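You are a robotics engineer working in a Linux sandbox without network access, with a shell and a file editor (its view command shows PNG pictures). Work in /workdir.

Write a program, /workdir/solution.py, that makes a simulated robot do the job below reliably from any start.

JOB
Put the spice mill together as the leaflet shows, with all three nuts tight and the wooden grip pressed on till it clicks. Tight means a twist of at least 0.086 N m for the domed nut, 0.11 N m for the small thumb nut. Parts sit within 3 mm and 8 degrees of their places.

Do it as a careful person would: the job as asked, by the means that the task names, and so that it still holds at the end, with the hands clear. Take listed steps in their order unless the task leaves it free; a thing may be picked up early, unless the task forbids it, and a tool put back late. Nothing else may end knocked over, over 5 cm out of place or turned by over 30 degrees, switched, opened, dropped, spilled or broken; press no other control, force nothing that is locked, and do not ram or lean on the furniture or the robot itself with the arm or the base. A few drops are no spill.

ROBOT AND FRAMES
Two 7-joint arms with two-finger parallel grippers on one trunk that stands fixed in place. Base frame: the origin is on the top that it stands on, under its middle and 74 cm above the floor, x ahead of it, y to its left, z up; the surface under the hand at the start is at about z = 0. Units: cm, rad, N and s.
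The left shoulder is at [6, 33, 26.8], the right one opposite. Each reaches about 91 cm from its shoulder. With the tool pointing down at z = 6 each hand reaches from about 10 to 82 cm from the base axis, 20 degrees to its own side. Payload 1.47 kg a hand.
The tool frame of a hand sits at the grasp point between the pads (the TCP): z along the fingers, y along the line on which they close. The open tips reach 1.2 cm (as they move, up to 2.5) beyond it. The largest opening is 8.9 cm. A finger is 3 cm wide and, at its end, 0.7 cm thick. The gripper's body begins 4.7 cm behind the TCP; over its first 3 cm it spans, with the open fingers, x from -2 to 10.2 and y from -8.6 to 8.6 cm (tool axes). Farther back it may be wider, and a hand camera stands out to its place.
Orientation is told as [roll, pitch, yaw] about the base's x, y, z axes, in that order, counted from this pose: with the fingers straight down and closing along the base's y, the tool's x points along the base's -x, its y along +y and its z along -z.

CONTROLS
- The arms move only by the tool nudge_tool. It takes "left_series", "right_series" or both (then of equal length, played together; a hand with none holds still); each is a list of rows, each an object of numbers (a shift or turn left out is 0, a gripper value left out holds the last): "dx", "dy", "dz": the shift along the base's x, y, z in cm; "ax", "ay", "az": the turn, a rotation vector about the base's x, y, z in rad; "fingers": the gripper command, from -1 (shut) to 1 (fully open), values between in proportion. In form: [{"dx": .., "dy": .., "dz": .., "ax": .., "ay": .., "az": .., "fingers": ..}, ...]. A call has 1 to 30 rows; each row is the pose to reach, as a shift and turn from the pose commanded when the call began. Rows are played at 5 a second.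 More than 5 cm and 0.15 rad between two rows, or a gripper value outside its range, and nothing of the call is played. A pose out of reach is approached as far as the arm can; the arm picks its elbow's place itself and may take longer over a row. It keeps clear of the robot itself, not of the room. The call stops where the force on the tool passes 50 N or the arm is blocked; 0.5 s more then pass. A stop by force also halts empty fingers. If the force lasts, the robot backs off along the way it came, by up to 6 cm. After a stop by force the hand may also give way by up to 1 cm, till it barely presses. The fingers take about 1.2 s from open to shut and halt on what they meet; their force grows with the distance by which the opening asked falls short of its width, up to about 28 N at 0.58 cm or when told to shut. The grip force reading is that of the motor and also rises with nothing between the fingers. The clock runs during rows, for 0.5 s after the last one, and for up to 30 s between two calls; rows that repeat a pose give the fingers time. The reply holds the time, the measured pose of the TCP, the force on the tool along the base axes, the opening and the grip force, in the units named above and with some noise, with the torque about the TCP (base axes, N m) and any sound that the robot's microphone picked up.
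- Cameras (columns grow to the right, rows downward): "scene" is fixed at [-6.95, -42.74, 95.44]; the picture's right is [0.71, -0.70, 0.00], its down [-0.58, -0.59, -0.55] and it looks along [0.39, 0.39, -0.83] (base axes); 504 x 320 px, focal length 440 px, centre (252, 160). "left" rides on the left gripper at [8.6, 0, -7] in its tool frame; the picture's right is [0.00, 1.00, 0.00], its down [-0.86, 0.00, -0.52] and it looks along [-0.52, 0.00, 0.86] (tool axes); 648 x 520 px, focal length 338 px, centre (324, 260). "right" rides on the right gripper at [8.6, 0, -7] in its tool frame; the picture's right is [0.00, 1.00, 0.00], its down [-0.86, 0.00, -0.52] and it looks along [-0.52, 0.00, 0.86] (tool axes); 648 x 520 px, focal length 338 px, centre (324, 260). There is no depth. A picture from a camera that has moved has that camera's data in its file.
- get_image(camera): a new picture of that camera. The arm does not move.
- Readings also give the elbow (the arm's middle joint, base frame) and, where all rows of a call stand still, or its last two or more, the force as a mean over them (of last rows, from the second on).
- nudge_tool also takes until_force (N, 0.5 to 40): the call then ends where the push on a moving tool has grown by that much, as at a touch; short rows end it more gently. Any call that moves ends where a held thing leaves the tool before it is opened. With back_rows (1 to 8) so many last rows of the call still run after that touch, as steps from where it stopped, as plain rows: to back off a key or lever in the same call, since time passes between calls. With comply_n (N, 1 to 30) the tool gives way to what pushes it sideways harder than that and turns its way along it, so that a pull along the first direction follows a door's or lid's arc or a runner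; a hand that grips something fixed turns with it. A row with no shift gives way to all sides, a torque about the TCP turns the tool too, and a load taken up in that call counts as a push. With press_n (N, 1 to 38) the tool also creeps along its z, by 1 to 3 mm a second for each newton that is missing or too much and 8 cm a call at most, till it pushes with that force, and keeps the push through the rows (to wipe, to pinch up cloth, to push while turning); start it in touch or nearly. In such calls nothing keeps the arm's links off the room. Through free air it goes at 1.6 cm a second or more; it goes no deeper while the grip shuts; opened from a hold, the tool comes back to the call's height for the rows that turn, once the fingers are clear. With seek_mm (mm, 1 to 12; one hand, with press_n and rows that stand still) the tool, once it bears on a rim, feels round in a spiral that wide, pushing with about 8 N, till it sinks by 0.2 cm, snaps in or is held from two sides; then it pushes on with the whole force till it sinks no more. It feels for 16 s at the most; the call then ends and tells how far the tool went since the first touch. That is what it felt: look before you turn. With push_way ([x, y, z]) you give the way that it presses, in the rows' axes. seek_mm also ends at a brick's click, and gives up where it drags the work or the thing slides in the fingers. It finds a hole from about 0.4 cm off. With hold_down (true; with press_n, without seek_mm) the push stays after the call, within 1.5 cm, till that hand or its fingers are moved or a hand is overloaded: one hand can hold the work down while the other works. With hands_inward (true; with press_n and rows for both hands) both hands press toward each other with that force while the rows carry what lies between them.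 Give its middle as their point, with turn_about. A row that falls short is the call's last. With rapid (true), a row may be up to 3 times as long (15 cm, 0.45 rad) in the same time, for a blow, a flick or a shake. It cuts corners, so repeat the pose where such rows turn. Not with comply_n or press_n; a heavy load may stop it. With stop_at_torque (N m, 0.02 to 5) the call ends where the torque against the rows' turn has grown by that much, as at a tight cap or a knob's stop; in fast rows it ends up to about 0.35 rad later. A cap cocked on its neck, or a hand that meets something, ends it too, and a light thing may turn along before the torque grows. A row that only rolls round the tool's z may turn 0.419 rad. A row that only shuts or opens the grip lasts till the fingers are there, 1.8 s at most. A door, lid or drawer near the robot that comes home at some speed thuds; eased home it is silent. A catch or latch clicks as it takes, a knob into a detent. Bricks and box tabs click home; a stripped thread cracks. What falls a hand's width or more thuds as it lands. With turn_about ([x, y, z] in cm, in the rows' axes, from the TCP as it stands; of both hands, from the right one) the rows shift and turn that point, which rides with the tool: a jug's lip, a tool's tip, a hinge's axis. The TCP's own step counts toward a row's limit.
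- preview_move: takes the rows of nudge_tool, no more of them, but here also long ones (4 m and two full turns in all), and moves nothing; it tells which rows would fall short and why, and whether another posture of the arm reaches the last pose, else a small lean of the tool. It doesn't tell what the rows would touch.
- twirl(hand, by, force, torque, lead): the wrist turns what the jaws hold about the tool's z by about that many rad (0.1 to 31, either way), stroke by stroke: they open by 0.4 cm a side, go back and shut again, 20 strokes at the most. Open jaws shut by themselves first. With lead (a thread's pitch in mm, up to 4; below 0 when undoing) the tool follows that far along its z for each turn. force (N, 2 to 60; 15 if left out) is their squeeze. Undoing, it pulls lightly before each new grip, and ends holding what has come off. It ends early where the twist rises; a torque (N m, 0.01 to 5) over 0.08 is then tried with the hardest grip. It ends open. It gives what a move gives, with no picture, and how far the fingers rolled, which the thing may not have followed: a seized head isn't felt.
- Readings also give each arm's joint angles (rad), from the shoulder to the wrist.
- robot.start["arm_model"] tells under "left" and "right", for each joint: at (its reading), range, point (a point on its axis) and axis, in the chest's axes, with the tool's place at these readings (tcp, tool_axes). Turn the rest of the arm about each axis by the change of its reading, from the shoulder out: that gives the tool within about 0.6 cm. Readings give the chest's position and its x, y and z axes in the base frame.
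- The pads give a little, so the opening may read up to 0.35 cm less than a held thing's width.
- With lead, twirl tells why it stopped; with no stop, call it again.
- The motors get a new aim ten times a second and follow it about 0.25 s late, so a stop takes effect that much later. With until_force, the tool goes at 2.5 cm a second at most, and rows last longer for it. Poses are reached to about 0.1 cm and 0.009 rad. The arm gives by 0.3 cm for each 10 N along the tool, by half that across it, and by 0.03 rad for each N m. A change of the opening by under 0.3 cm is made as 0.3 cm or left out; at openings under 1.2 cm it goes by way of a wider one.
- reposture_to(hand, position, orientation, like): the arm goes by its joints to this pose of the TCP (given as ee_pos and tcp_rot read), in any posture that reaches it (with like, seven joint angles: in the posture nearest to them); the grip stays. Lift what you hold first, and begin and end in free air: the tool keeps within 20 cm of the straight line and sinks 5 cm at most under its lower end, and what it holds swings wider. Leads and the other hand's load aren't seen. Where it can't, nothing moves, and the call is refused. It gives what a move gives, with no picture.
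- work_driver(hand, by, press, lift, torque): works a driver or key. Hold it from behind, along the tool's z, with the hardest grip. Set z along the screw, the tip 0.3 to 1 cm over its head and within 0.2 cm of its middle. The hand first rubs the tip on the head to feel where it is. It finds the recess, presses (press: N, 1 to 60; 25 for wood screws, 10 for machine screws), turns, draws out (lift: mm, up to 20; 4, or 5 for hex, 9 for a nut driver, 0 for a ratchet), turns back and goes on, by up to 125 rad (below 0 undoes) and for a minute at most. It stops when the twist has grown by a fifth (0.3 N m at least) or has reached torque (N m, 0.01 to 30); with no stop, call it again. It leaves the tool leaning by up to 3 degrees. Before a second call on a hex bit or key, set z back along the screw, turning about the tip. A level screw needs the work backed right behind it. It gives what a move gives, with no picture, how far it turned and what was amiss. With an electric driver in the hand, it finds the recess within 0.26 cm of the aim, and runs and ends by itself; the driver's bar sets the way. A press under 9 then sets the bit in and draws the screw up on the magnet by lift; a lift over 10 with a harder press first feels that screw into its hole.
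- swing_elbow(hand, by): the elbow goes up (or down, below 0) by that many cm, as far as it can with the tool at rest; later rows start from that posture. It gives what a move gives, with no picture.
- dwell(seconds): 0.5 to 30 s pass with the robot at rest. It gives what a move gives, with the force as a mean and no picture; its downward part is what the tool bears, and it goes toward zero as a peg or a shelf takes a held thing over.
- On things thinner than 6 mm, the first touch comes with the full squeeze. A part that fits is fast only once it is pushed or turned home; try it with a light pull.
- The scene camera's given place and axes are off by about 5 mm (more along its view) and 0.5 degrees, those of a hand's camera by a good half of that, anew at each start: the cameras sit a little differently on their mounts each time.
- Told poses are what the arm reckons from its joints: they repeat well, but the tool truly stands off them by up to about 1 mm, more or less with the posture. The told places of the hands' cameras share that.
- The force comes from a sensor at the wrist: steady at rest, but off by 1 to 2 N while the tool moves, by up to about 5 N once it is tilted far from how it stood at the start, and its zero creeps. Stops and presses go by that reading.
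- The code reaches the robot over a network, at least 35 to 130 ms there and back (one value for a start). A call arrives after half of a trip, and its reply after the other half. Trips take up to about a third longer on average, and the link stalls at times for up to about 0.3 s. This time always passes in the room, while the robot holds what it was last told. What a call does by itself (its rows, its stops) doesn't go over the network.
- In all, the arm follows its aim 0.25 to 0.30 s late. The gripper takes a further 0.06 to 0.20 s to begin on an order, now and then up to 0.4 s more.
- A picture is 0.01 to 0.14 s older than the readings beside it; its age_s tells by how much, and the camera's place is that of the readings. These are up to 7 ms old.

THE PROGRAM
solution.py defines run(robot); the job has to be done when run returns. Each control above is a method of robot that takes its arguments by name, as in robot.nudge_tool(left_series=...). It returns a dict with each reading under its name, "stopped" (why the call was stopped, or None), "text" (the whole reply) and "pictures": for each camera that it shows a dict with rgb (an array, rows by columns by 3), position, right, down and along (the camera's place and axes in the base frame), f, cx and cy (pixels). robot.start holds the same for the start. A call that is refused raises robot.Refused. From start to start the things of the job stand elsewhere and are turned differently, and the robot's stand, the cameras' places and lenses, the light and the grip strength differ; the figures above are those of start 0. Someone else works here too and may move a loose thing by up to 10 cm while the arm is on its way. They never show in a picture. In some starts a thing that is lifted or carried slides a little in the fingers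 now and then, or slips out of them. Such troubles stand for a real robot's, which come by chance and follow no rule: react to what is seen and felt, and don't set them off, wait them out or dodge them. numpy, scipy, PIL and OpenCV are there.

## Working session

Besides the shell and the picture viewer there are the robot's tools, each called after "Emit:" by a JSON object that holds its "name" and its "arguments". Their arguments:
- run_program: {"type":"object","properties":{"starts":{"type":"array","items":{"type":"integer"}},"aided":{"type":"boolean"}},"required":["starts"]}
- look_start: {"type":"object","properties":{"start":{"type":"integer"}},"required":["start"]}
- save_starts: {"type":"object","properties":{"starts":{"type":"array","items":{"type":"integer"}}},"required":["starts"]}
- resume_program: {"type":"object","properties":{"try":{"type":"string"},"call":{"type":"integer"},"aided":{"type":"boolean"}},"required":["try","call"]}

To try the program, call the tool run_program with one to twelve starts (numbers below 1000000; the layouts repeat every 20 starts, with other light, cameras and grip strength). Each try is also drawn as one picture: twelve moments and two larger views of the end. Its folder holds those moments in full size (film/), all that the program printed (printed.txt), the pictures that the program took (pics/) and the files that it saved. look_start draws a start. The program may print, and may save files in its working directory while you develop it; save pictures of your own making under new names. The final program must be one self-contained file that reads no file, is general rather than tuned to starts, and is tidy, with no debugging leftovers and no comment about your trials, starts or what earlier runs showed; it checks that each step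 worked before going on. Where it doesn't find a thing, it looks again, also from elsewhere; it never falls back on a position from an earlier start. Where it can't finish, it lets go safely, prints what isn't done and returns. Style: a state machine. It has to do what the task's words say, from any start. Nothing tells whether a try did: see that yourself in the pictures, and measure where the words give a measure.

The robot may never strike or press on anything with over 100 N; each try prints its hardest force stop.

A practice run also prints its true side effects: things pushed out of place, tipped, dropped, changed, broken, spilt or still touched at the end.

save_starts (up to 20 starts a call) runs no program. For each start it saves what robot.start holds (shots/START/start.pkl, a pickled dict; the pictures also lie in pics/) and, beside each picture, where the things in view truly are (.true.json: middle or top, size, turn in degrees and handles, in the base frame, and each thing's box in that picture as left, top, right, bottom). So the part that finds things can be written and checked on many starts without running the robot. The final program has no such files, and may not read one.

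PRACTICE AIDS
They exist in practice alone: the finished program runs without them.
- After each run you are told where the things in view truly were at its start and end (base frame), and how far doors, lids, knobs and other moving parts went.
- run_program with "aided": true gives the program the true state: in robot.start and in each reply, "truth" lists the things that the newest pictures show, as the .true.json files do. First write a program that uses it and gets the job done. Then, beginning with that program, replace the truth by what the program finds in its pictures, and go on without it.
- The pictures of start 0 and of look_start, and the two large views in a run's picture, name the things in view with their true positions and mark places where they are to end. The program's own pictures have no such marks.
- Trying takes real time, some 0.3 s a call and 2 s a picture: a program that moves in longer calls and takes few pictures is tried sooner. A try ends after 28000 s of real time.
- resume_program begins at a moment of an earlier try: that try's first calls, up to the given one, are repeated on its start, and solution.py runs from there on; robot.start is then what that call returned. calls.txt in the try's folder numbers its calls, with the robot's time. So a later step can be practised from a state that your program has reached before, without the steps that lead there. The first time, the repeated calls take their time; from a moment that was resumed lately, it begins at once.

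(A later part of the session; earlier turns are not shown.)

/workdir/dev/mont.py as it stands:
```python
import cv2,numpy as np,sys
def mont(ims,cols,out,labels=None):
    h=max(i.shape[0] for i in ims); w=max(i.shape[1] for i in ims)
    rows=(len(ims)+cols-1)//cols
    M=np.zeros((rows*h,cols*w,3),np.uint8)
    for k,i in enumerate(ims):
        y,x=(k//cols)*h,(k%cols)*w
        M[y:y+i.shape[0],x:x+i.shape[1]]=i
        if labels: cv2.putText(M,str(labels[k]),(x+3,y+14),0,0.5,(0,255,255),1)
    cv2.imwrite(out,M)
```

View /workdir/m1.png

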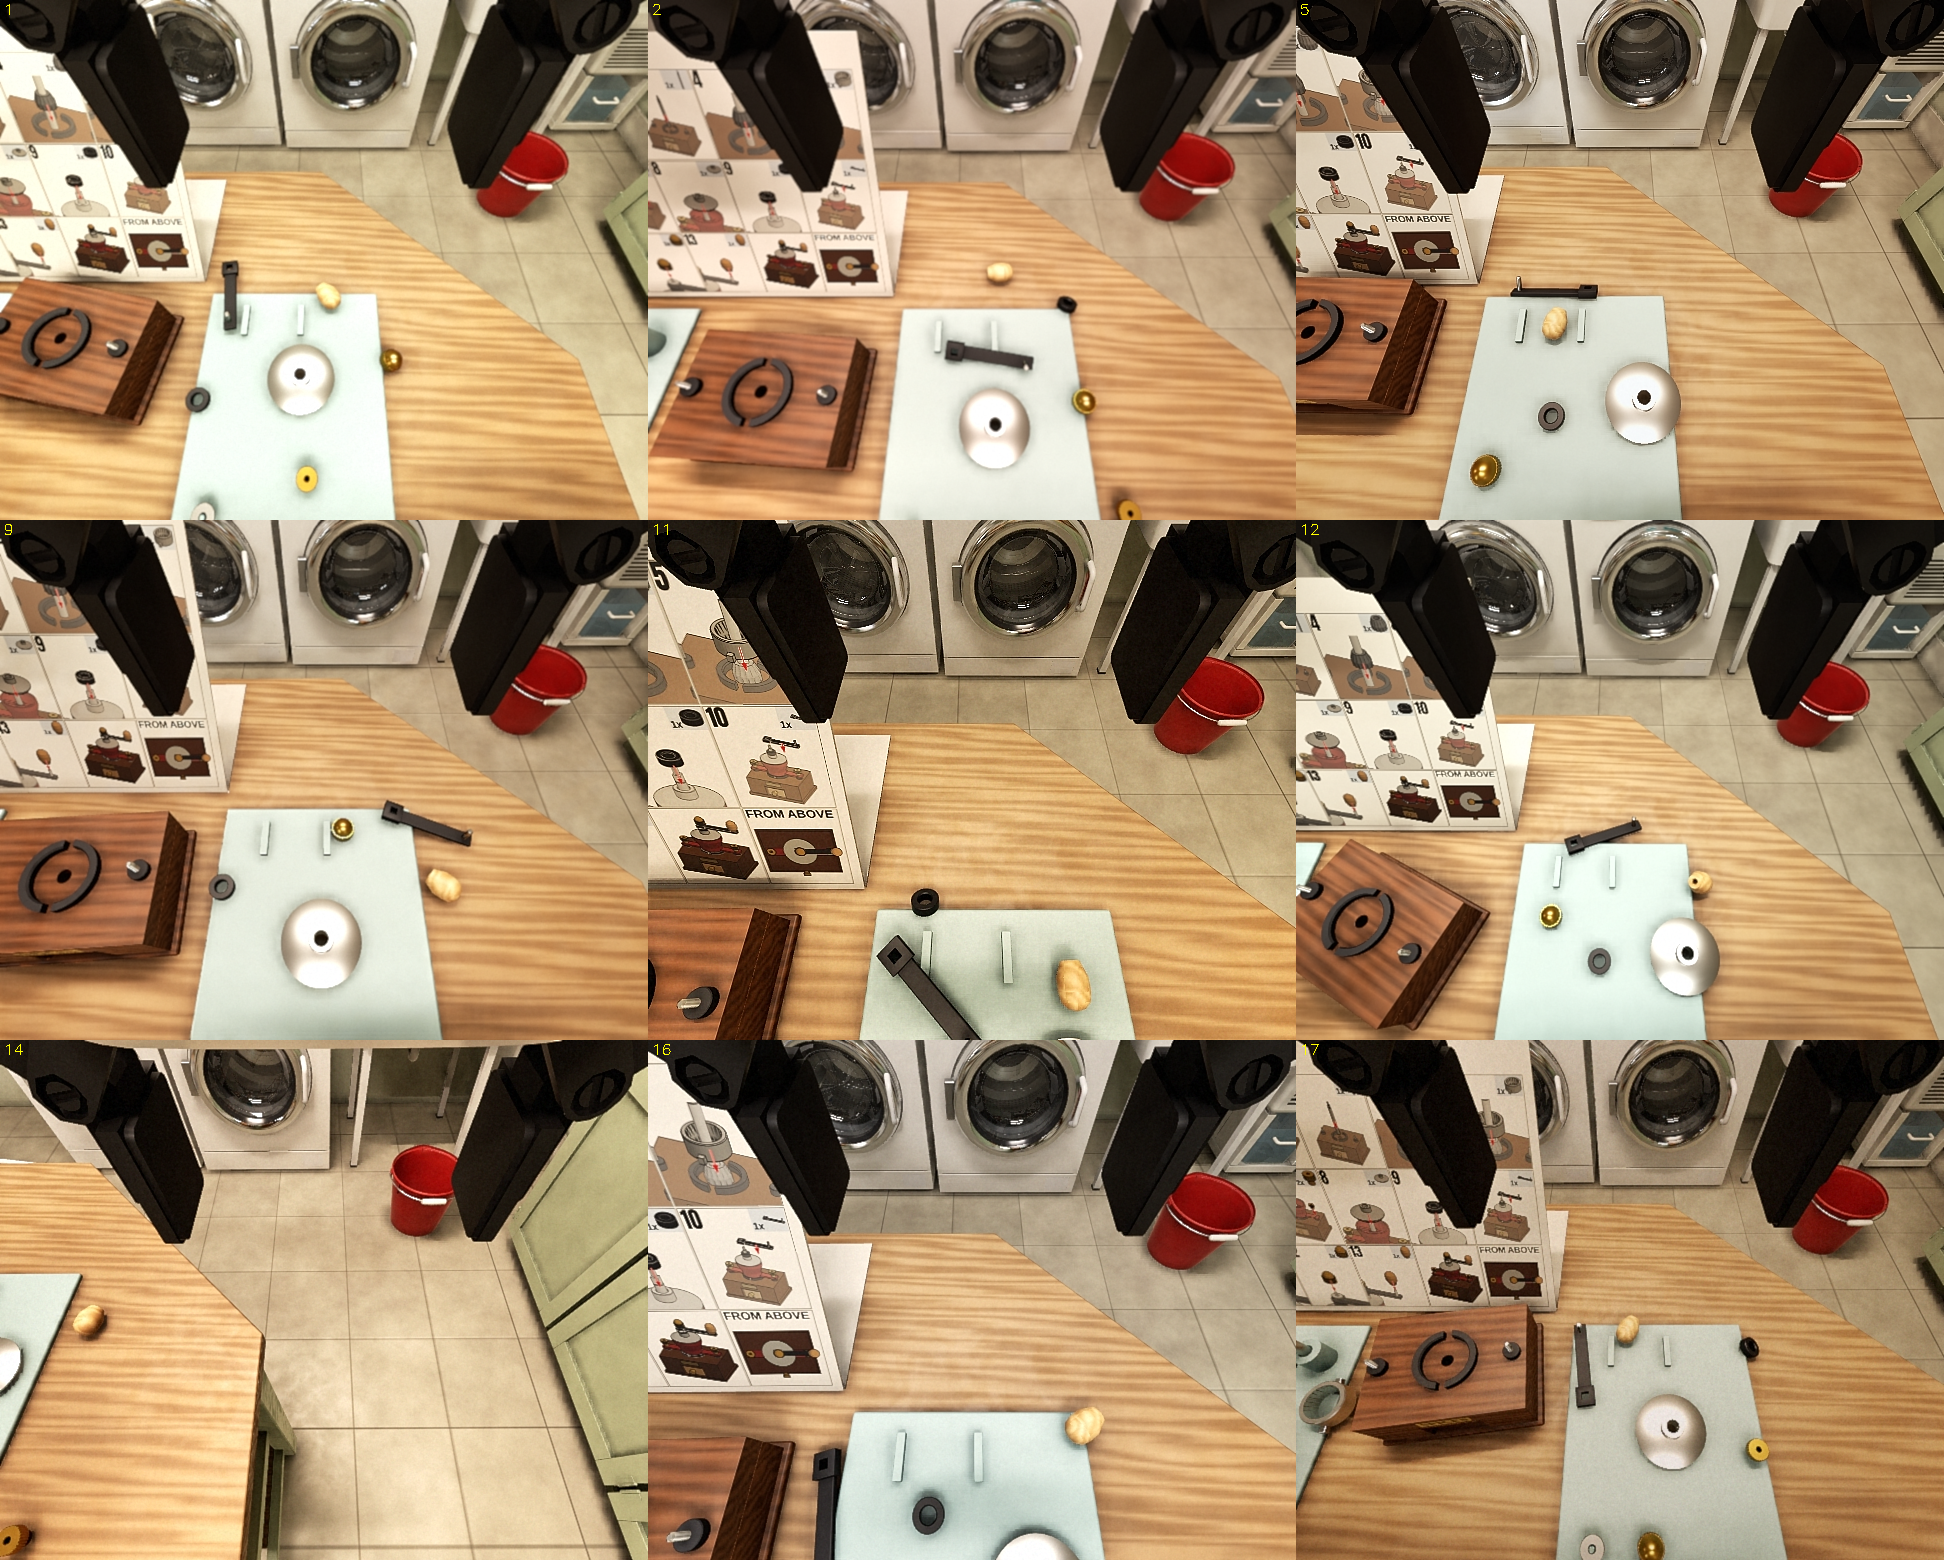

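```bash
cd /workdir; cat > dev/base.py <<'EOF'
import numpy as np, cv2, pickle, json
from scipy.spatial.transform import Rotation as Rot
np.set_printoptions(precision=2,suppress=True,linewidth=200)
R0 = np.diag([-1.0, 1.0, -1.0])
CAM_P = np.array([8.6, 0, -7.0])

def rpy2R(rpy):
    return Rot.from_euler('xyz', rpy).as_matrix() @ R0
def R2rpy(R):
    return Rot.from_matrix(R @ R0.T).as_euler('xyz')
def rv(v):
    return Rot.from_rotvec(v).as_matrix()
def down(yaw=0.0, pitch=0.0, roll=0.0):
    return rv([0,0,yaw]) @ rv([0,pitch,0]) @ rv([roll,0,0]) @ R0

class Arm:
    def __init__(self, robot, side, st):
        self.robot, self.side, self.st = robot, side, st
        st.setdefault('log', [])
    @property
    def p(self): return np.array(self.st['last'][self.side+'_ee_pos'], float)
    @property
    def R(self): return rpy2R(self.st['last'][self.side+'_tcp_rot'])
    def get(self, k): return np.array(self.st['last'][self.side+'_'+k])
    def rows(self, rows, **kw):
        r = self.robot.nudge_tool(**{self.side+'_series': [{k: float(v) for k, v in row.items()} for row in rows]}, **kw)
        self.st['last'] = r
        return r
    def show(self, tag=''):
        r = self.st['last']
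        known = ('clock','left_','right_','chest','left joints','right joints')
        extra = [l for l in r['text'].split('\n') if not l.startswith(known)]
        print(tag, f"t={r['clock']}", self.p, self.get('tcp_rot'), 'F', self.get('ft_force'), 'T', self.get('ft_torque'), 'w', self.get('grip_width'), self.get('gripper_force'), *extra)
    def grip(self, w, hold=0):
        f = -1 if w <= 0 else min(1, w/8.9*2-1)
        return self.rows([dict(fingers=f)]*(1+hold))
    def move(self, p=None, R=None, fingers=None, step=4.0, hold=0, **kw):
        p = self.p if p is None else np.array(p, float)
        R = self.R if R is None else R
        while True:
            d = p - self.p
            w = Rot.from_matrix(R @ self.R.T).as_rotvec()
            n = max(1, int(np.ceil(max(np.linalg.norm(d)/step, np.linalg.norm(w)/0.14))))
            m = min(n, 30-hold)
            rows = []
            for i in list(range(1, m+1)) + [m]*hold:
                a, b = d*i/n, w*i/n
                row = dict(dx=a[0], dy=a[1], dz=a[2], ax=b[0], ay=b[1], az=b[2])
                if fingers is not None: row['fingers'] = fingers
                rows.append(row)
            r = self.rows(rows, **kw)
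            if r['stopped']:
                self.show('STOP')
                return r
            if m == n: return r
    def look(self, target, dist, R):
        along = R @ np.array([-0.518, 0, 0.855])
        c = np.array(target) - along*dist
        self.move(c - R @ CAM_P, R, hold=2)
        return self.pic()
    def pic(self, tag=''):
        r = self.robot.get_image(camera=self.side)
        self.st['log'].append(dict(side=self.side, tag=tag, pic=r['pictures'][self.side], truth=r.get('truth'), last={k: v for k, v in self.st['last'].items() if k not in ('pictures','truth')}))
        return r['pictures'][self.side]
def save(st):
    pickle.dump(st['log'], open('log.pkl', 'wb'))
EOF
cat dev/base.py > solution.py; cat >> solution.py <<'EOF'

def run(robot):
    st = {'last': robot.start}
    L = Arm(robot, 'left', st); Rr = Arm(robot, 'right', st)
    tgt = [46,5,6]
    Rr.move([30,-40,30])
    for yaw,pit,roll,d in [(0,0,0,28),(0.7,0,0,28),(-0.7,0,0,28),(0,-0.35,0,28),(0,0.35,0,28),(0,0,0.35,30),(0,0,-0.35,30),(0,0,0,36)]:
        L.look(tgt,d,down(yaw,pit,roll)); L.show()
    L.move([30,40,30],down())
    for yaw,pit,roll,d in [(0,0,0,28),(0.7,0,0,28),(-0.7,0,0,28),(0,-0.35,0,28),(0,0.35,0,28),(0,0,0.35,30),(0,0,-0.35,30),(0,0,0,36)]:
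        Rr.look(tgt,d,down(yaw,pit,roll)); Rr.show()
    Rr.move([30,-30,30],down())
    # side views of the left gripper
    Rr.look([30,10,30],30,down(np.pi/2,-1.026)); Rr.show()
    L.move([30,10,26],down(),hold=2); L.show()
    Rr.pic('side open')
    L.grip(0,3); Rr.pic('side shut'); L.pic('shut')
    L.move(None,down(-np.pi/2),hold=2); L.show()
    Rr.pic('front shut')
    for w in (1.2,2.5,4.8,7.0,8.9):
        L.grip(w,3); L.show(); Rr.pic(f'front {w}'); L.pic(f'own {w}')
    save(st)
EOF
```

```text
(no output)
```

Emit:
{"name": "run_program", "arguments": {"starts": [0], "aided": true}}

```text
start 0: the program ran to its end; ended at 69 s after 59 calls; force stops 0; side effects: none; picture: runs/006_start0/film.png
truly, at the start (base frame, cm): spice mill box middle [38.5, 3.7, 4.8], turned -88.0 degrees; spice drawer middle [25.6, 20.5, 2.4], turned -90.0 degrees; mill spindle middle [41.5, 19.3, 7.4], turned -90.0 degrees; cone burr middle [43.4, 24.7, 1.8], turned 61.0 degrees; ring burr middle [43.9, 38.1, 1.6], turned 84.0 degrees; red hopper middle [28.0, 32.0, 3.3], turned 0.0 degrees; hopper cover middle [33.4, -34.5, 1.9], turned 5.0 degrees; spacer collar middle [27.6, -20.4, 1.3], turned 171.0 degrees; iron crank middle [45.0, -28.3, 2.0], turned -2.0 degrees; crank washer middle [22.5, -15.0, 2.0], turned -90.0 degrees; small thumb nut middle [22.5, -25.8, 1.8], turned -90.0 degrees; small thumb nut middle [26.2, -29.9, 1.8], turned 74.0 degrees; domed nut middle [47.4, -16.2, 1.6], turned -80.0 degrees; wooden crank grip middle [44.2, -35.5, 1.3], turned -98.0 degrees; spice mill leaflet middle [58.4, 9.3, 13.3], turned -91.0 degrees; burr board middle [32.5, 26.5, 1.9], turned -90.0 degrees
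truly, at the end (base frame, cm): spice mill box middle [38.5, 3.7, 4.8], turned -88.0 degrees; spice drawer middle [25.6, 20.5, 2.4], turned -90.0 degrees; mill spindle middle [41.5, 19.3, 7.4], turned -90.0 degrees; cone burr middle [43.4, 24.7, 1.8], turned 61.0 degrees; ring burr middle [43.9, 38.1, 1.6], turned 84.0 degrees; red hopper middle [28.0, 32.0, 3.3], turned 0.0 degrees; hopper cover middle [33.4, -34.5, 1.9], turned 5.0 degrees; spacer collar middle [27.6, -20.4, 1.3], turned 171.0 degrees; iron crank middle [45.0, -28.3, 2.0], turned -2.0 degrees; crank washer middle [22.5, -15.0, 2.0], turned -90.0 degrees; small thumb nut middle [22.5, -25.8, 1.8], turned -90.0 degrees; small thumb nut middle [26.2, -29.9, 1.8], turned 74.0 degrees; domed nut middle [47.4, -16.2, 1.6], turned -80.0 degrees; wooden crank grip middle [44.2, -35.5, 1.3], turned -98.0 degrees; burr board middle [32.5, 26.5, 1.9], turned -90.0 degrees; spice mill leaflet middle [58.4, 9.3, 13.3], turned -91.0 degrees
 t=3.4 [40.1   4.97 22.92] [ 0.  0. -0.] F [-0.4  0.  -0.2] T [ 0.   -0.07  0.  ] w 8.87 0.0
 t=5.7 [41.48  1.24 22.97] [-0.   0.   0.7] F [-0.3  0.1  0. ] T [-0.01 -0.04  0.  ] w 8.87 0.1
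 t=9.1 [41.49  8.82 22.95] [ 0.  -0.  -0.7] F [-0.5 -0.1  0.1] T [ 0.02 -0.07  0.  ] w 8.87 0.0
 t=11.4 [34.62  5.01 19.88] [-0.   -0.35  0.  ] F [-0.6 -0.2 -0.1] T [ 0.03 -0.09  0.01] w 8.87 0.1
 t=13.5 [46.26  4.97 23.93] [-0.    0.34 -0.  ] F [-0.3  0.3 -0.1] T [-0.04 -0.04  0.02] w 8.87 0.1
 t=15.4 [39.08 -1.36 23.56] [0.35 0.   0.01] F [-0.2  0.3 -0.4] T [-0.02 -0.02  0.  ] w 8.87 0.1
 t=17.5 [39.07 11.42 23.45] [-0.34  0.    0.  ] F [-0.7 -0.5  0.3] T [ 0.07 -0.1   0.04] w 8.87 0.0
 t=19.2 [35.94  4.9  29.86] [-0. -0. -0.] F [-0.2 -0.1 -0.1] T [ 0.02 -0.04  0.  ] w 8.87 0.1
 t=26.0 [40.09  5.04 22.89] [0. 0. 0.] F [ 0.  -0.1  0.1] T [0.01 0.   0.01] w 8.87 0.1
 t=29.9 [41.52  1.19 23.02] [0.  0.  0.7] F [ 0.2  0.1 -0.1] T [-0.01  0.03  0.  ] w 8.87 0.0
 t=33.2 [41.41  8.8  22.94] [-0.   0.  -0.7] F [ 0.  -0.2  0.3] T [0.04 0.   0.01] w 8.87 0.1
 t=35.5 [34.69  5.01 19.88] [ 0.01 -0.35 -0.01] F [ 0.1  0.1 -0.1] T [-0.01  0.03  0.01] w 8.87 0.0
 t=37.8 [46.32  4.98 23.94] [0.   0.35 0.01] F [ 0.  -0.1  0.2] T [ 0.02 -0.01 -0.02] w 8.87 0.0
 t=39.8 [39.02 -1.43 23.53] [ 0.35  0.   -0.  ] F [0.1 0.2 0.1] T [-0.04  0.   -0.01] w 8.87 0.0
 t=41.9 [39.1  11.42 23.47] [-0.35  0.   -0.  ] F [0.1 0.  0. ] T [0.   0.02 0.01] w 8.87 0.1
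 t=43.6 [35.89  5.   29.8 ] [ 0.   -0.    0.01] F [ 0.2 -0.3  0.1] T [0.05 0.02 0.01] w 8.87 0.1
 t=49.1 [ 30.02 -11.72  33.43] [ 0.13 -0.93  1.29] F [ 0.4 -0.2 -0.3] T [0.01 0.02 0.01] w 8.87 0.0 right hand out of reach, approached as far as the arm can: row 12 (row 12: joint 2, 7 at its end (1 is at the shoulder); short by 0.6 cm and 0.07 rad)
 t=52.6 [29.96 10.06 26.  ] [-0.  0. -0.] F [-0.4 -0.1 -0.3] T [ 0.02 -0.06  0.  ] w 8.87 0.3
 t=58.9 [30.   10.05 26.  ] [ 0.   -0.01 -1.57] F [-0.3 -0.2  0. ] T [ 0.03 -0.04  0.01] w 0.0 22.5
 t=60.8 [30.   10.06 26.  ] [ 0.   -0.   -1.57] F [-0.2 -0.2  0.2] T [ 0.03 -0.03  0.01] w 1.19 0.1
 t=62.5 [30.   10.06 26.  ] [ 0.   -0.01 -1.57] F [-0.3 -0.1 -0.1] T [ 0.01 -0.05  0.  ] w 2.49 0.1
 t=64.5 [30.   10.05 25.99] [ 0.   -0.01 -1.57] F [-0.2 -0.2 -0.1] T [ 0.03 -0.03  0.01] w 4.81 0.0
 t=66.5 [30.   10.05 25.99] [ 0.   -0.01 -1.57] F [-0.2 -0.2  0. ] T [ 0.03 -0.03  0.01] w 6.99 0.0
 t=68.5 [29.97 10.06 26.06] [ 0.   -0.01 -1.57] F [-0.3 -0.3 -0.2] T [ 0.05 -0.05  0.  ] w 8.87 0.1
```

```bash
cd /workdir; ls runs/006_start0; cat > /tmp/a.py <<'EOF'
import sys; sys.path.insert(0,'dev')
from base import *
from mont import *
np.set_printoptions(precision=3)
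log=pickle.load(open('runs/006_start0/log.pkl','rb'))
for e in log[:17]:
    h=e['side']; d=e['last']; p=np.array(d[h+'_ee_pos']); R=rpy2R(d[h+'_tcp_rot']); c=e['pic']
    Rc=np.array([c['right'],c['down'],c['along']]).T
    print(h,R.T@(c['position']-p),R.T@c['along'],R.T@c['right'],c['position'])
sel=[e for e in log if e['tag'] in ('side open','side shut','front shut','front 8.9','shut','own 2.5')]
mont([e['pic']['rgb'][::-1,::-1,::-1] for e in sel],3,'m1.png',[e['tag'] for e in sel])
EOF
python3 /tmp/a.py
```

```text
calls.txt
film
film.png
log.pkl
pics
printed.txt
solution.py
left [ 8.64  -0.077 -7.07 ] [-0.516  0.001  0.857] [ 0.002  1.    -0.   ] [31.46  4.91 29.99]
left [ 8.653 -0.029 -7.053] [-0.517  0.001  0.856] [ 0.001  1.    -0.   ] [34.91 -4.37 30.04]
left [ 8.581 -0.076 -7.048] [-0.517  0.001  0.856] [0.003 1.    0.001] [34.86 14.29 29.98]
left [ 8.617 -0.031 -7.019] [-0.517  0.     0.856] [0.001 1.    0.001] [24.13  5.   23.55]
left [ 8.627 -0.059 -7.032] [-0.517 -0.001  0.856] [0.001 1.    0.001] [40.51  4.93 33.46]
left [ 8.612 -0.02  -7.041] [-0.516  0.001  0.856] [ 0.001  1.    -0.   ] [30.48 -3.83 30.17]
left [ 8.64  -0.058 -7.011] [-0.517 -0.     0.856] [0.001 1.    0.001] [30.43 13.73 30.07]
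left [ 8.636 -0.047 -7.057] [-0.517 -0.     0.856] [0. 1. 0.] [27.29  4.9  36.9 ]
right [ 8.61  0.03 -6.96] [-0.517 -0.     0.856] [0.001 1.    0.001] [31.48  5.07 29.85]
right [ 8.629  0.002 -6.94 ] [-0.517  0.     0.856] [0.001 1.    0.001] [34.93 -4.38 29.96]
right [ 8.599  0.003 -6.986] [-0.517  0.001  0.856] [0.002 1.    0.   ] [34.87 14.34 29.96]
right [ 8.632 -0.009 -6.953] [-0.518  0.002  0.856] [ 0.002  1.    -0.001] [24.19  5.04 23.43]
right [ 8.597  0.012 -6.955] [-0.518 -0.     0.856] [0.001 1.    0.001] [40.61  4.95 33.41]
right [ 8.605 -0.011 -6.99 ] [-0.516  0.001  0.856] [ 0.001  1.    -0.   ] [30.41 -3.8  30.1 ]
right [ 8.608  0.011 -6.967] [-0.517  0.001  0.856] [0.002 1.    0.   ] [30.51 13.83 30.03]
right [ 8.616  0.001 -6.967] [-0.516  0.     0.856] [0.001 1.    0.001] [27.26  4.93 36.75]
right [ 8.643 -0.021 -6.983] [-0.516  0.001  0.857] [-0.     1.    -0.001] [ 27.99 -22.29  30.67]
```

View /workdir/m1.png

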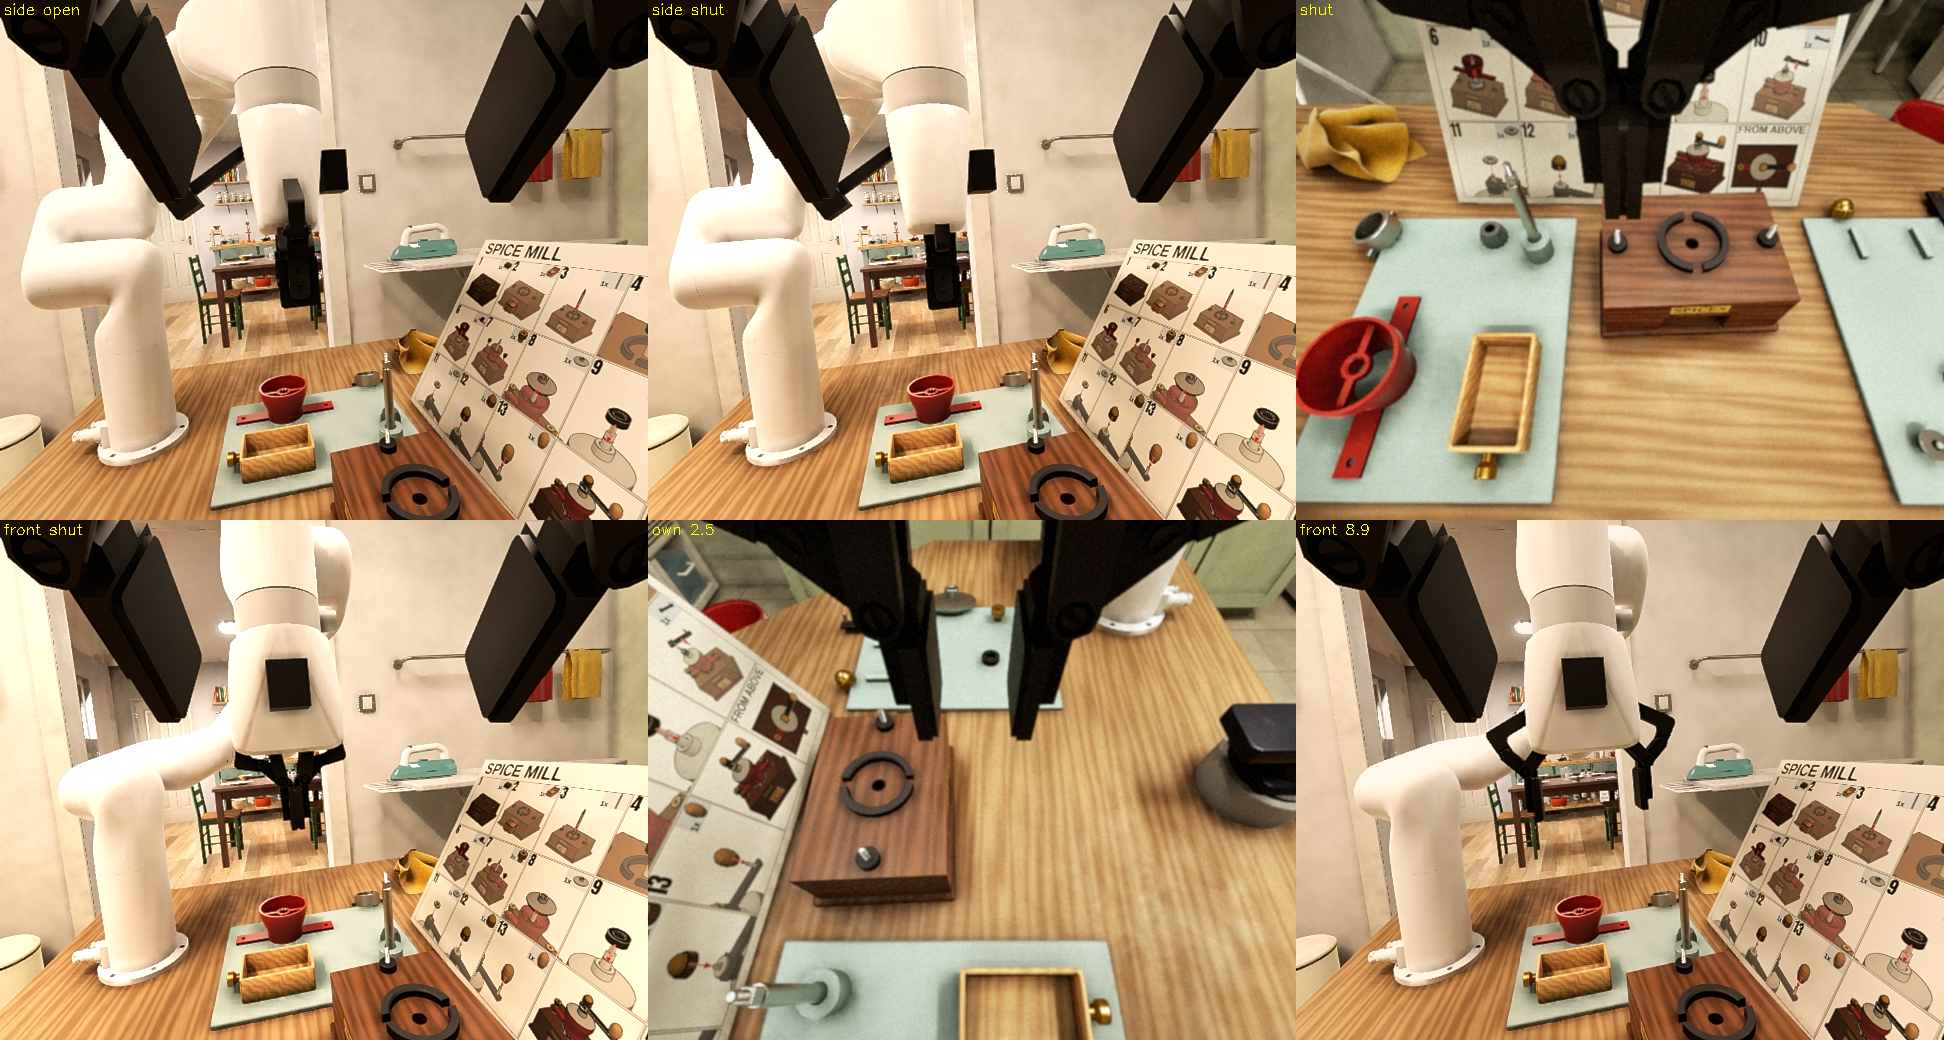

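```bash
cd /workdir; cat > dev/ba0.py <<'EOF'
import sys; sys.path.insert(0,'dev')
from base import *
from scipy.optimize import least_squares
np.set_printoptions(precision=4)
log=pickle.load(open('runs/006_start0/log.pkl','rb'))
sift=cv2.SIFT_create(1500,enable_precise_upscale=True)
def feats(p):
    g=cv2.cvtColor(p['rgb'],cv2.COLOR_RGB2GRAY)
    k,d=sift.detectAndCompute(g,None)
    return np.array([q.pt for q in k]),d
def cal(pics,mode):
    F=[feats(p) for p in pics]
    C=np.array([p['position'] for p in pics]); Rc=np.array([np.array([p['right'],p['down'],p['along']]).T for p in pics])
    f=pics[0]['f']
    bf=cv2.BFMatcher()
    M=[]
    for i in range(len(pics)):
        for j in range(i+1,len(pics)):
            for m,n in bf.knnMatch(F[i][1],F[j][1],k=2):
                if m.distance<0.6*n.distance: M.append((i,j,*F[i][0][m.queryIdx],*F[j][0][m.trainIdx]))
    M=np.array(M); I=M[:,0].astype(int); J=M[:,1].astype(int)
    def res(x,M,I,J):
        Rr=Rc@rv(x[3:6]); Cc=C+Rc@x[:3]
        def ray(uv,I):
            a=(uv-[324+x[8],260+x[9]])/(f*(1+x[6])); a=a*(1+x[7]*(a**2).sum(1,keepdims=True))
            d=np.einsum('nij,nj->ni',Rr[I],np.c_[a,np.ones(len(a))]); return d/np.linalg.norm(d,axis=1,keepdims=True)
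        a,b=ray(M[:,2:4],I),ray(M[:,4:6],J); t=Cc[J]-Cc[I]
        na,nb=np.cross(t,a),np.cross(t,b)
        return f*(na*b).sum(1)/np.sqrt((na**2).sum(1)+(nb**2).sum(1))
    x=np.zeros(10); x[8:]=-0.5
    k=np.abs(res(x,M,I,J))<8; M,I,J=M[k],I[k],J[k]
    free=mode
    def full(z): y=x.copy(); y[free]=z; return y
    for sc in (2,0.7,0.3):
        s=least_squares(lambda z:res(full(z),M,I,J),x[free],loss='cauchy',f_scale=sc); x=full(s.x)
    r=res(x,M,I,J)
    cov=np.linalg.inv(s.jac.T@s.jac)*0.2**2
    print(len(M),x,'mad',np.median(np.abs(r))); print('   sd',np.sqrt(np.diag(cov)))
    return x
for h,sl in (('left',slice(0,8)),('right',slice(8,16))):
    pics=[e['pic'] for e in log[sl]]
    for mode in (list(range(6)),list(range(8)),list(range(10))): cal(pics,mode)
    cal([pics[i] for i in (1,2,3,4)],list(range(6)))
    cal([pics[i] for i in (0,5,6,7)],list(range(6)))
EOF
time python3 dev/ba0.py
```

```text
3410 [ 0.085  -0.2112  0.1388 -0.0031  0.0031 -0.014   0.      0.     -0.5    -0.5   ] mad 0.21406165757709383
   sd [0.0098 0.0071 0.0286 0.0002 0.0003 0.0005]
3410 [ 0.0877 -0.2258 -0.1958 -0.0035  0.0029 -0.0139  0.0086 -0.0191 -0.5    -0.5   ] mad 0.2108059970551498
   sd [0.0092 0.0075 0.0513 0.0002 0.0003 0.0004 0.0014 0.0023]
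3410 [ 0.0918 -0.2246 -0.2682 -0.      0.0052 -0.0142  0.0079 -0.0215  0.4031 -1.8285] mad 0.20119644515031063
   sd [0.0095 0.0075 0.0527 0.0005 0.0006 0.0005 0.0014 0.0024 0.1883 0.1809]
479 [ 0.2914 -0.1555 -3.0501 -0.0015 -0.0031 -0.005   0.      0.     -0.5    -0.5   ] mad 0.16520055996011246
   sd [0.0202 0.0171 1.108  0.0005 0.0005 0.0009]
931 [ 0.157   0.2633  0.3864 -0.0042  0.0041 -0.0062  0.      0.     -0.5    -0.5   ] mad 0.17590165607876887
   sd [0.0343 2.0337 1.1677 0.0004 0.0011 0.0024]
2209 [ 0.2556  0.202   0.514   0.0004  0.0023 -0.0049  0.      0.     -0.5    -0.5   ] mad 0.15820129209696512
   sd [0.0096 0.0072 0.0287 0.0002 0.0003 0.0005]
2209 [ 0.2591  0.1903  0.3534 -0.      0.0022 -0.0048  0.0064 -0.0088 -0.5    -0.5   ] mad 0.1577151098935977
   sd [0.0098 0.0078 0.0504 0.0002 0.0003 0.0005 0.0013 0.0024]
2209 [ 0.2587  0.1882  0.3242  0.0011  0.0007 -0.0046  0.0064 -0.0095 -1.0577 -0.9436] mad 0.1570636876658296
   sd [0.0099 0.0078 0.0523 0.0006 0.0006 0.0005 0.0013 0.0024 0.1955 0.2308]
303 [ 0.2857  0.1998  1.7929  0.0012  0.0004 -0.0002  0.      0.     -0.5    -0.5   ] mad 0.14945140397917572
   sd [0.0203 0.0158 1.049  0.0005 0.0007 0.0013]
586 [ 0.432   8.3275  5.5104  0.0014 -0.0047 -0.0111  0.      0.     -0.5    -0.5   ] mad 0.1396148733210441
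   sd [0.0335 1.1312 0.6723 0.0004 0.0012 0.0015]
real	0m6.437s
user	0m10.567s
sys	0m0.344s
```

```bash
cd /workdir; cat > dev/ba1.py <<'EOF'
import sys; sys.path.insert(0,'dev')
from base import *
from scipy.optimize import least_squares
np.set_printoptions(precision=4)
log=pickle.load(open('runs/006_start0/log.pkl','rb'))
sift=cv2.SIFT_create(3000,enable_precise_upscale=True,contrastThreshold=0.03)
def feats(p):
    g=cv2.cvtColor(p['rgb'],cv2.COLOR_RGB2GRAY)
    k,d=sift.detectAndCompute(g,None)
    s=[i for i,q in enumerate(k) if q.size<8]
    return np.array([q.pt for q in k])[s],d[s]
def cal(pics,intr,sp=0.05,sr=0.001):
    F=[feats(p) for p in pics]; n=len(pics)
    C=np.array([p['position'] for p in pics]); Rc=np.array([np.array([p['right'],p['down'],p['along']]).T for p in pics])
    f=pics[0]['f']
    bf=cv2.BFMatcher()
    M=[]
    for i in range(len(pics)):
        for j in range(i+1,len(pics)):
            for m,q in bf.knnMatch(F[i][1],F[j][1],k=2):
                if m.distance<0.6*q.distance: M.append((i,j,*F[i][0][m.queryIdx],*F[j][0][m.trainIdx]))
    M=np.array(M); I=M[:,0].astype(int); J=M[:,1].astype(int)
    def res(x,M,I,J):
        e=x[10:].reshape(n,6)
        Rr=Rc@rv(x[3:6])@rv(e[:,3:]); Cc=C+Rc@x[:3]+e[:,:3]
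        def ray(uv,I):
            a=(uv-[324+x[8],260+x[9]])/(f*(1+x[6])); a=a*(1+x[7]*(a**2).sum(1,keepdims=True))
            d=np.einsum('nij,nj->ni',Rr[I],np.c_[a,np.ones(len(a))]); return d/np.linalg.norm(d,axis=1,keepdims=True)
        a,b=ray(M[:,2:4],I),ray(M[:,4:6],J); t=Cc[J]-Cc[I]
        na,nb=np.cross(t,a),np.cross(t,b)
        return f*(na*b).sum(1)/np.sqrt((na**2).sum(1)+(nb**2).sum(1))
    x=np.zeros(10+6*n); x[8:10]=-0.5
    k=np.abs(res(x,M,I,J))<8; M,I,J=M[k],I[k],J[k]
    free=list(range(6))+intr+list(range(10,len(x)))
    def full(z): y=x.copy(); y[free]=z; return y
    for sc in (2,0.7,0.3,0.3):
        w=1/np.sqrt(1+(res(x,M,I,J)/sc)**2)/0.25
        s=least_squares(lambda z:np.r_[w*res(full(z),M,I,J),(full(z)[10:].reshape(n,6)/np.r_[[sp]*3,[sr]*3]).ravel()],x[free]); x=full(s.x)
    r=res(x,M,I,J)
    cov=np.linalg.inv(s.jac.T@s.jac)
    print(len(M),x[:10],'mad',np.median(np.abs(r))); print('   sd',np.sqrt(np.diag(cov))[:6+len(intr)])
    if not intr: print(x[10:].reshape(n,6))
    return x
for h,sl in (('left',slice(0,8)),('right',slice(8,16))):
    pics=[e['pic'] for e in log[sl]]
    for intr in ([],[6,7,8,9]): cal(pics,intr)
EOF
time python3 dev/ba1.py
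```

```text
3223 [ 0.0847 -0.1318 -0.0178 -0.0013  0.002  -0.0007  0.      0.     -0.5    -0.5   ] mad 0.13424203565762752
   sd [0.0515 0.0575 0.212  0.001  0.0011 0.0013]
[[ 0.0175  0.0198 -0.0016  0.001  -0.0003  0.0004]
 [-0.0087  0.0105 -0.0332 -0.0007 -0.0005  0.0002]
 [-0.0211  0.0135 -0.0094 -0.0004 -0.0002  0.0003]
 [-0.0084 -0.0271 -0.0081 -0.0007  0.     -0.    ]
 [-0.0014  0.0408  0.0081  0.0005 -0.001  -0.0002]
 [ 0.0009 -0.0326  0.0357 -0.0006  0.0009 -0.0004]
 [ 0.0055 -0.0326  0.0076  0.0011  0.0007 -0.0002]
 [ 0.0157  0.0077  0.0009 -0.0002  0.0004  0.    ]]
3223 [ 0.0878 -0.127  -0.2858 -0.0021  0.0022 -0.001   0.008  -0.0123 -0.4039 -0.3747] mad 0.13392055116633783
   sd [0.0523 0.0589 0.2164 0.0012 0.0012 0.0013 0.0017 0.0018 0.2834 0.2978]
1972 [ 0.2048  0.2232  0.5095  0.0017  0.0041  0.0013  0.      0.     -0.5    -0.5   ] mad 0.11453112391669096
   sd [0.052  0.0576 0.209  0.001  0.0011 0.0014]
[[ 0.0346 -0.0168  0.0272  0.0012  0.0002 -0.0004]
 [-0.0284 -0.0148  0.0096 -0.0009 -0.0003  0.    ]
 [-0.0242 -0.0024 -0.0364 -0.0006  0.0005  0.0004]
 [ 0.003  -0.0178  0.0039  0.0002  0.0003  0.0005]
 [ 0.0159  0.0161  0.0147  0.0007 -0.0001 -0.0002]
 [-0.0068  0.0207 -0.0267 -0.0009 -0.0004 -0.0003]
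 [-0.0169  0.0049 -0.011  -0.      0.0004 -0.0001]
 [ 0.0228  0.0101  0.0188  0.0004 -0.0005  0.0001]]
1972 [ 0.1916  0.1988  0.3254  0.0024  0.0035  0.0014  0.0041 -0.0088 -0.8103 -1.0661] mad 0.11607367526203992
   sd [0.0534 0.0589 0.2154 0.0012 0.0013 0.0014 0.0019 0.0024 0.3267 0.3375]
real	0m8.309s
user	0m14.491s
sys	0m0.320s
```

```bash
cd /workdir; cat >> dev/base.py <<'EOF'
def tip(w): return np.sqrt(30.25-(w/2-0.9)**2)-2.99
def fing(w): return min(1, w/8.9*2-1)
EOF
cat dev/base.py > solution.py; cat >> solution.py <<'EOF'

def run(robot):
    st = {'last': robot.start}
    L = Arm(robot, 'left', st); Rr = Arm(robot, 'right', st)
    T = {t['name']: t for t in robot.start['truth']}
    S = np.array([34,0,24.])
    def inspect(A, B, name, w, ztip, yaw, off=(0,0), sg=1):
        c = np.array(T[name]['centre'][:2])+off
        A.move([*c, 22], down(yaw), fingers=fing(min(8.9,w+1.6)))
        g = np.r_[c, ztip+tip(w)]
        A.move(g+[0,0,4], down(yaw), hold=2); A.pic(name+' pre')
        A.move(g, down(yaw), hold=1, step=1.5); A.grip(0,2); A.show(name)
        A.move(g+[0,0,5], down(yaw), hold=2); A.pic(name+' held')
        A.move([*c, 26], down(yaw))
        for k,p in enumerate((-0.55,-1.2)):
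            R = down(-sg*np.pi/2, p)
            A.move(S-R[:,2]*(2 if name!='mill spindle' else 6), R, hold=2); A.show(); B.pic(f'{name} {k}')
        A.move([*c, 26], down(yaw)); A.move(g+[0,0,3], down(yaw), hold=1); A.move(g+[0,0,0.05], down(yaw), step=1, until_force=8)
        A.grip(min(8.9,w+1.6)); A.move([*c, 24], down(yaw))
    L.move([34,25,30])
    Rr.look(S, 19, down(np.pi/2,-0.45)); Rr.show()
    inspect(L,Rr,'cone burr',2.6,1.2,0)
    inspect(L,Rr,'ring burr',4.8,1.8,0)
    inspect(L,Rr,'red hopper',7.8,4.6,0)
    inspect(L,Rr,'spice drawer',5.6,2.5,0)
    inspect(L,Rr,'mill spindle',1.2,10,0)
    Rr.move([34,-25,30],down())
    L.look(S, 19, down(-np.pi/2,-0.45)); L.show()
    inspect(Rr,L,'hopper cover',2.4,2.5,0,sg=-1)
    inspect(Rr,L,'spacer collar',2.6,1.1,0,sg=-1)
    inspect(Rr,L,'crank washer',2.3,1.5,0,sg=-1)
    inspect(Rr,L,'domed nut',2.6,1.3,np.pi/2,sg=-1)
    inspect(Rr,L,'small thumb nut',2.2,2.0,0.3,sg=-1)
    inspect(Rr,L,'iron crank',1.5,1.0,0.19,sg=-1)
    save(st)
EOF
```

```text
(no output)
```

Emit:
{"name": "run_program", "arguments": {"starts": [8], "aided": true}}

```text
start 8: the program ran to its end; ended at 263 s after 193 calls; force stops 1, the hardest at 62 N; side effects: none; picture: runs/007_start8/film.png
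truly, at the start (base frame, cm): spice mill box middle [32.1, 0.1, 4.8], turned -91.0 degrees; spice drawer middle [20.6, 20.5, 2.4], turned -90.0 degrees; mill spindle middle [36.5, 19.3, 7.4], turned -90.0 degrees; cone burr middle [38.7, 25.9, 1.8], turned 33.0 degrees; ring burr middle [36.5, 33.5, 1.8], turned -90.0 degrees; red hopper middle [23.0, 32.0, 3.3], turned 0.0 degrees; hopper cover middle [29.7, -31.4, 2.1], turned 14.0 degrees; spacer collar middle [38.9, -13.7, 1.3], turned -51.0 degrees; iron crank middle [35.8, -20.5, 2.0], turned -169.0 degrees; crank washer middle [17.5, -15.0, 2.0], turned -90.0 degrees; small thumb nut middle [13.7, -22.0, 1.8], turned -176.0 degrees; small thumb nut middle [16.0, -27.2, 1.8], turned -79.0 degrees; domed nut middle [17.5, -20.5, 1.9], turned -90.0 degrees; wooden crank grip middle [23.8, -22.8, 2.1], turned -33.0 degrees; spice mill leaflet middle [53.0, 11.0, 13.3], turned -90.0 degrees; burr board middle [27.5, 26.5, 1.9], turned -90.0 degrees
truly, at the end (base frame, cm): spice mill box middle [32.1, 0.1, 4.8], turned -91.0 degrees; spice drawer middle [20.6, 20.5, 2.4], turned -90.0 degrees; mill spindle middle [36.5, 19.3, 7.4], turned -89.0 degrees; cone burr middle [38.7, 25.9, 1.8], turned 39.0 degrees; ring burr middle [36.4, 33.5, 1.8], turned -97.0 degrees; red hopper middle [23.0, 32.0, 3.3], turned 0.0 degrees; hopper cover middle [29.7, -31.4, 2.1], turned 14.0 degrees; spacer collar middle [38.9, -12.8, 1.3], turned -40.0 degrees; iron crank middle [35.7, -20.5, 2.0], turned -170.0 degrees; crank washer middle [17.5, -15.0, 2.0], turned -90.0 degrees; small thumb nut middle [9.8, -22.0, 1.0], turned -15.0 degrees; small thumb nut middle [16.0, -27.2, 1.8], turned -79.0 degrees; domed nut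 middle [17.5, -20.5, 1.9], turned -90.0 degrees; wooden crank grip middle [23.8, -22.8, 2.1], turned 49.0 degrees; crank board middle [27.5, -22.5, 1.3], turned -90.0 degrees; spice mill leaflet middle [53.0, 11.0, 13.3], turned -90.0 degrees
 0.2  -0.04 -0.05] w 2.28 28.5 right hand out of reach, approached as far as the arm can: row 2 (row 2: joint 2, 7 at its end (1 is at the shoulder); short by 0.3 cm and 0.122 rad)
domed nut t=208.1 [ 17.51 -20.46   5.41] [0.   0.   1.57] F [-0.7 -2.6 20.6] T [-0.02  0.03 -0.01] w 0.0 22.7
STOP t=208.9 [ 17.46 -20.5    8.28] [-0.    0.    1.57] F [ 0.2 -0.1  0.1] T [ 0.01  0.03 -0.01] w 0.0 22.3 stopped in row 3 (right hand): the held thing left the tool; the commanded pose is now the measured one
 t=213.0 [34.11 -1.01 25.68] [ 0.   -0.55  1.58] F [-0.2 -0.8 -0.5] T [ 0.15 -0.03 -0.03] w 0.0 22.5
 t=214.0 [33.95 -1.12 25.59] [ 0.   -0.68  1.57] F [-0.5 -0.9 -0.7] T [ 0.17 -0.05 -0.06] w 0.0 22.4 right hand out of reach, approached as far as the arm can: row 2 (row 2: joint 2, 7 at its end (1 is at the shoulder); short by 0.3 cm and 0.14 rad)
STOP t=219.4 [ 17.47 -20.44   5.47] [0.   0.   1.57] F [-0.4  0.5  1.9] T [ 0.02  0.04 -0.02] w 0.0 22.8 right hand out of reach, approached as far as the arm can: row 4 (row 4: joint 2, 4, 7 at its end (1 is at the shoulder); short by 0.9 cm and 0.0 rad) stopped in row 4 (right hand): the force on the tool changed by as much as was asked; the commanded pose now lies on the row's line, as far along as the tool got
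small thumb nut t=227.4 [ 17.02 -22.66  23.44] [0.   0.   1.17] F [0.4 0.2 0.3] T [-0.02  0.06 -0.01] w 0.0 20.9
 t=231.4 [34.01 -1.08 25.6 ] [-0.   -0.55  1.57] F [-0.3 -0.8 -0.7] T [ 0.16 -0.05 -0.04] w 0.0 20.3
 t=232.4 [33.88 -1.17 25.55] [-0.   -0.69  1.56] F [-0.6 -0.9 -0.8] T [ 0.19 -0.07 -0.07] w 0.0 20.2 right hand out of reach, approached as far as the arm can: row 2 (row 2: joint 2, 7 at its end (1 is at the shoulder); short by 0.3 cm and 0.122 rad)
iron crank t=245.6 [ 35.87 -20.56   3.5 ] [0.   0.   0.19] F [-0.3  0.   0.5] T [0.04 0.02 0.  ] w 1.6 28.0
 t=252.1 [34.06 -1.06 25.67] [-0.01 -0.55  1.57] F [-0.4 -0.9 -1.6] T [ 0.16 -0.05 -0.04] w 1.6 27.5
 t=253.2 [33.96 -1.11 25.55] [-0.01 -0.69  1.56] F [-0.4 -1.  -1.5] T [ 0.16 -0.05 -0.05] w 1.6 27.7 right hand out of reach, approached as far as the arm can: row 2 (row 2: joint 2, 7 at its end (1 is at the shoulder); short by 0.3 cm and 0.122 rad)
STOP t=260.0 [ 35.84 -20.42   3.84] [ 0.01 -0.01  0.19] F [0.3 0.4 1.1] T [ 0.02  0.06 -0.02] w 0.0 22.8 stops so far: 1, the hardest at 62 N stopped in row 3 (right hand): the force on the tool passed its limit at 62 N (the readings are from after the stop); the commanded pose is now the measured one
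```

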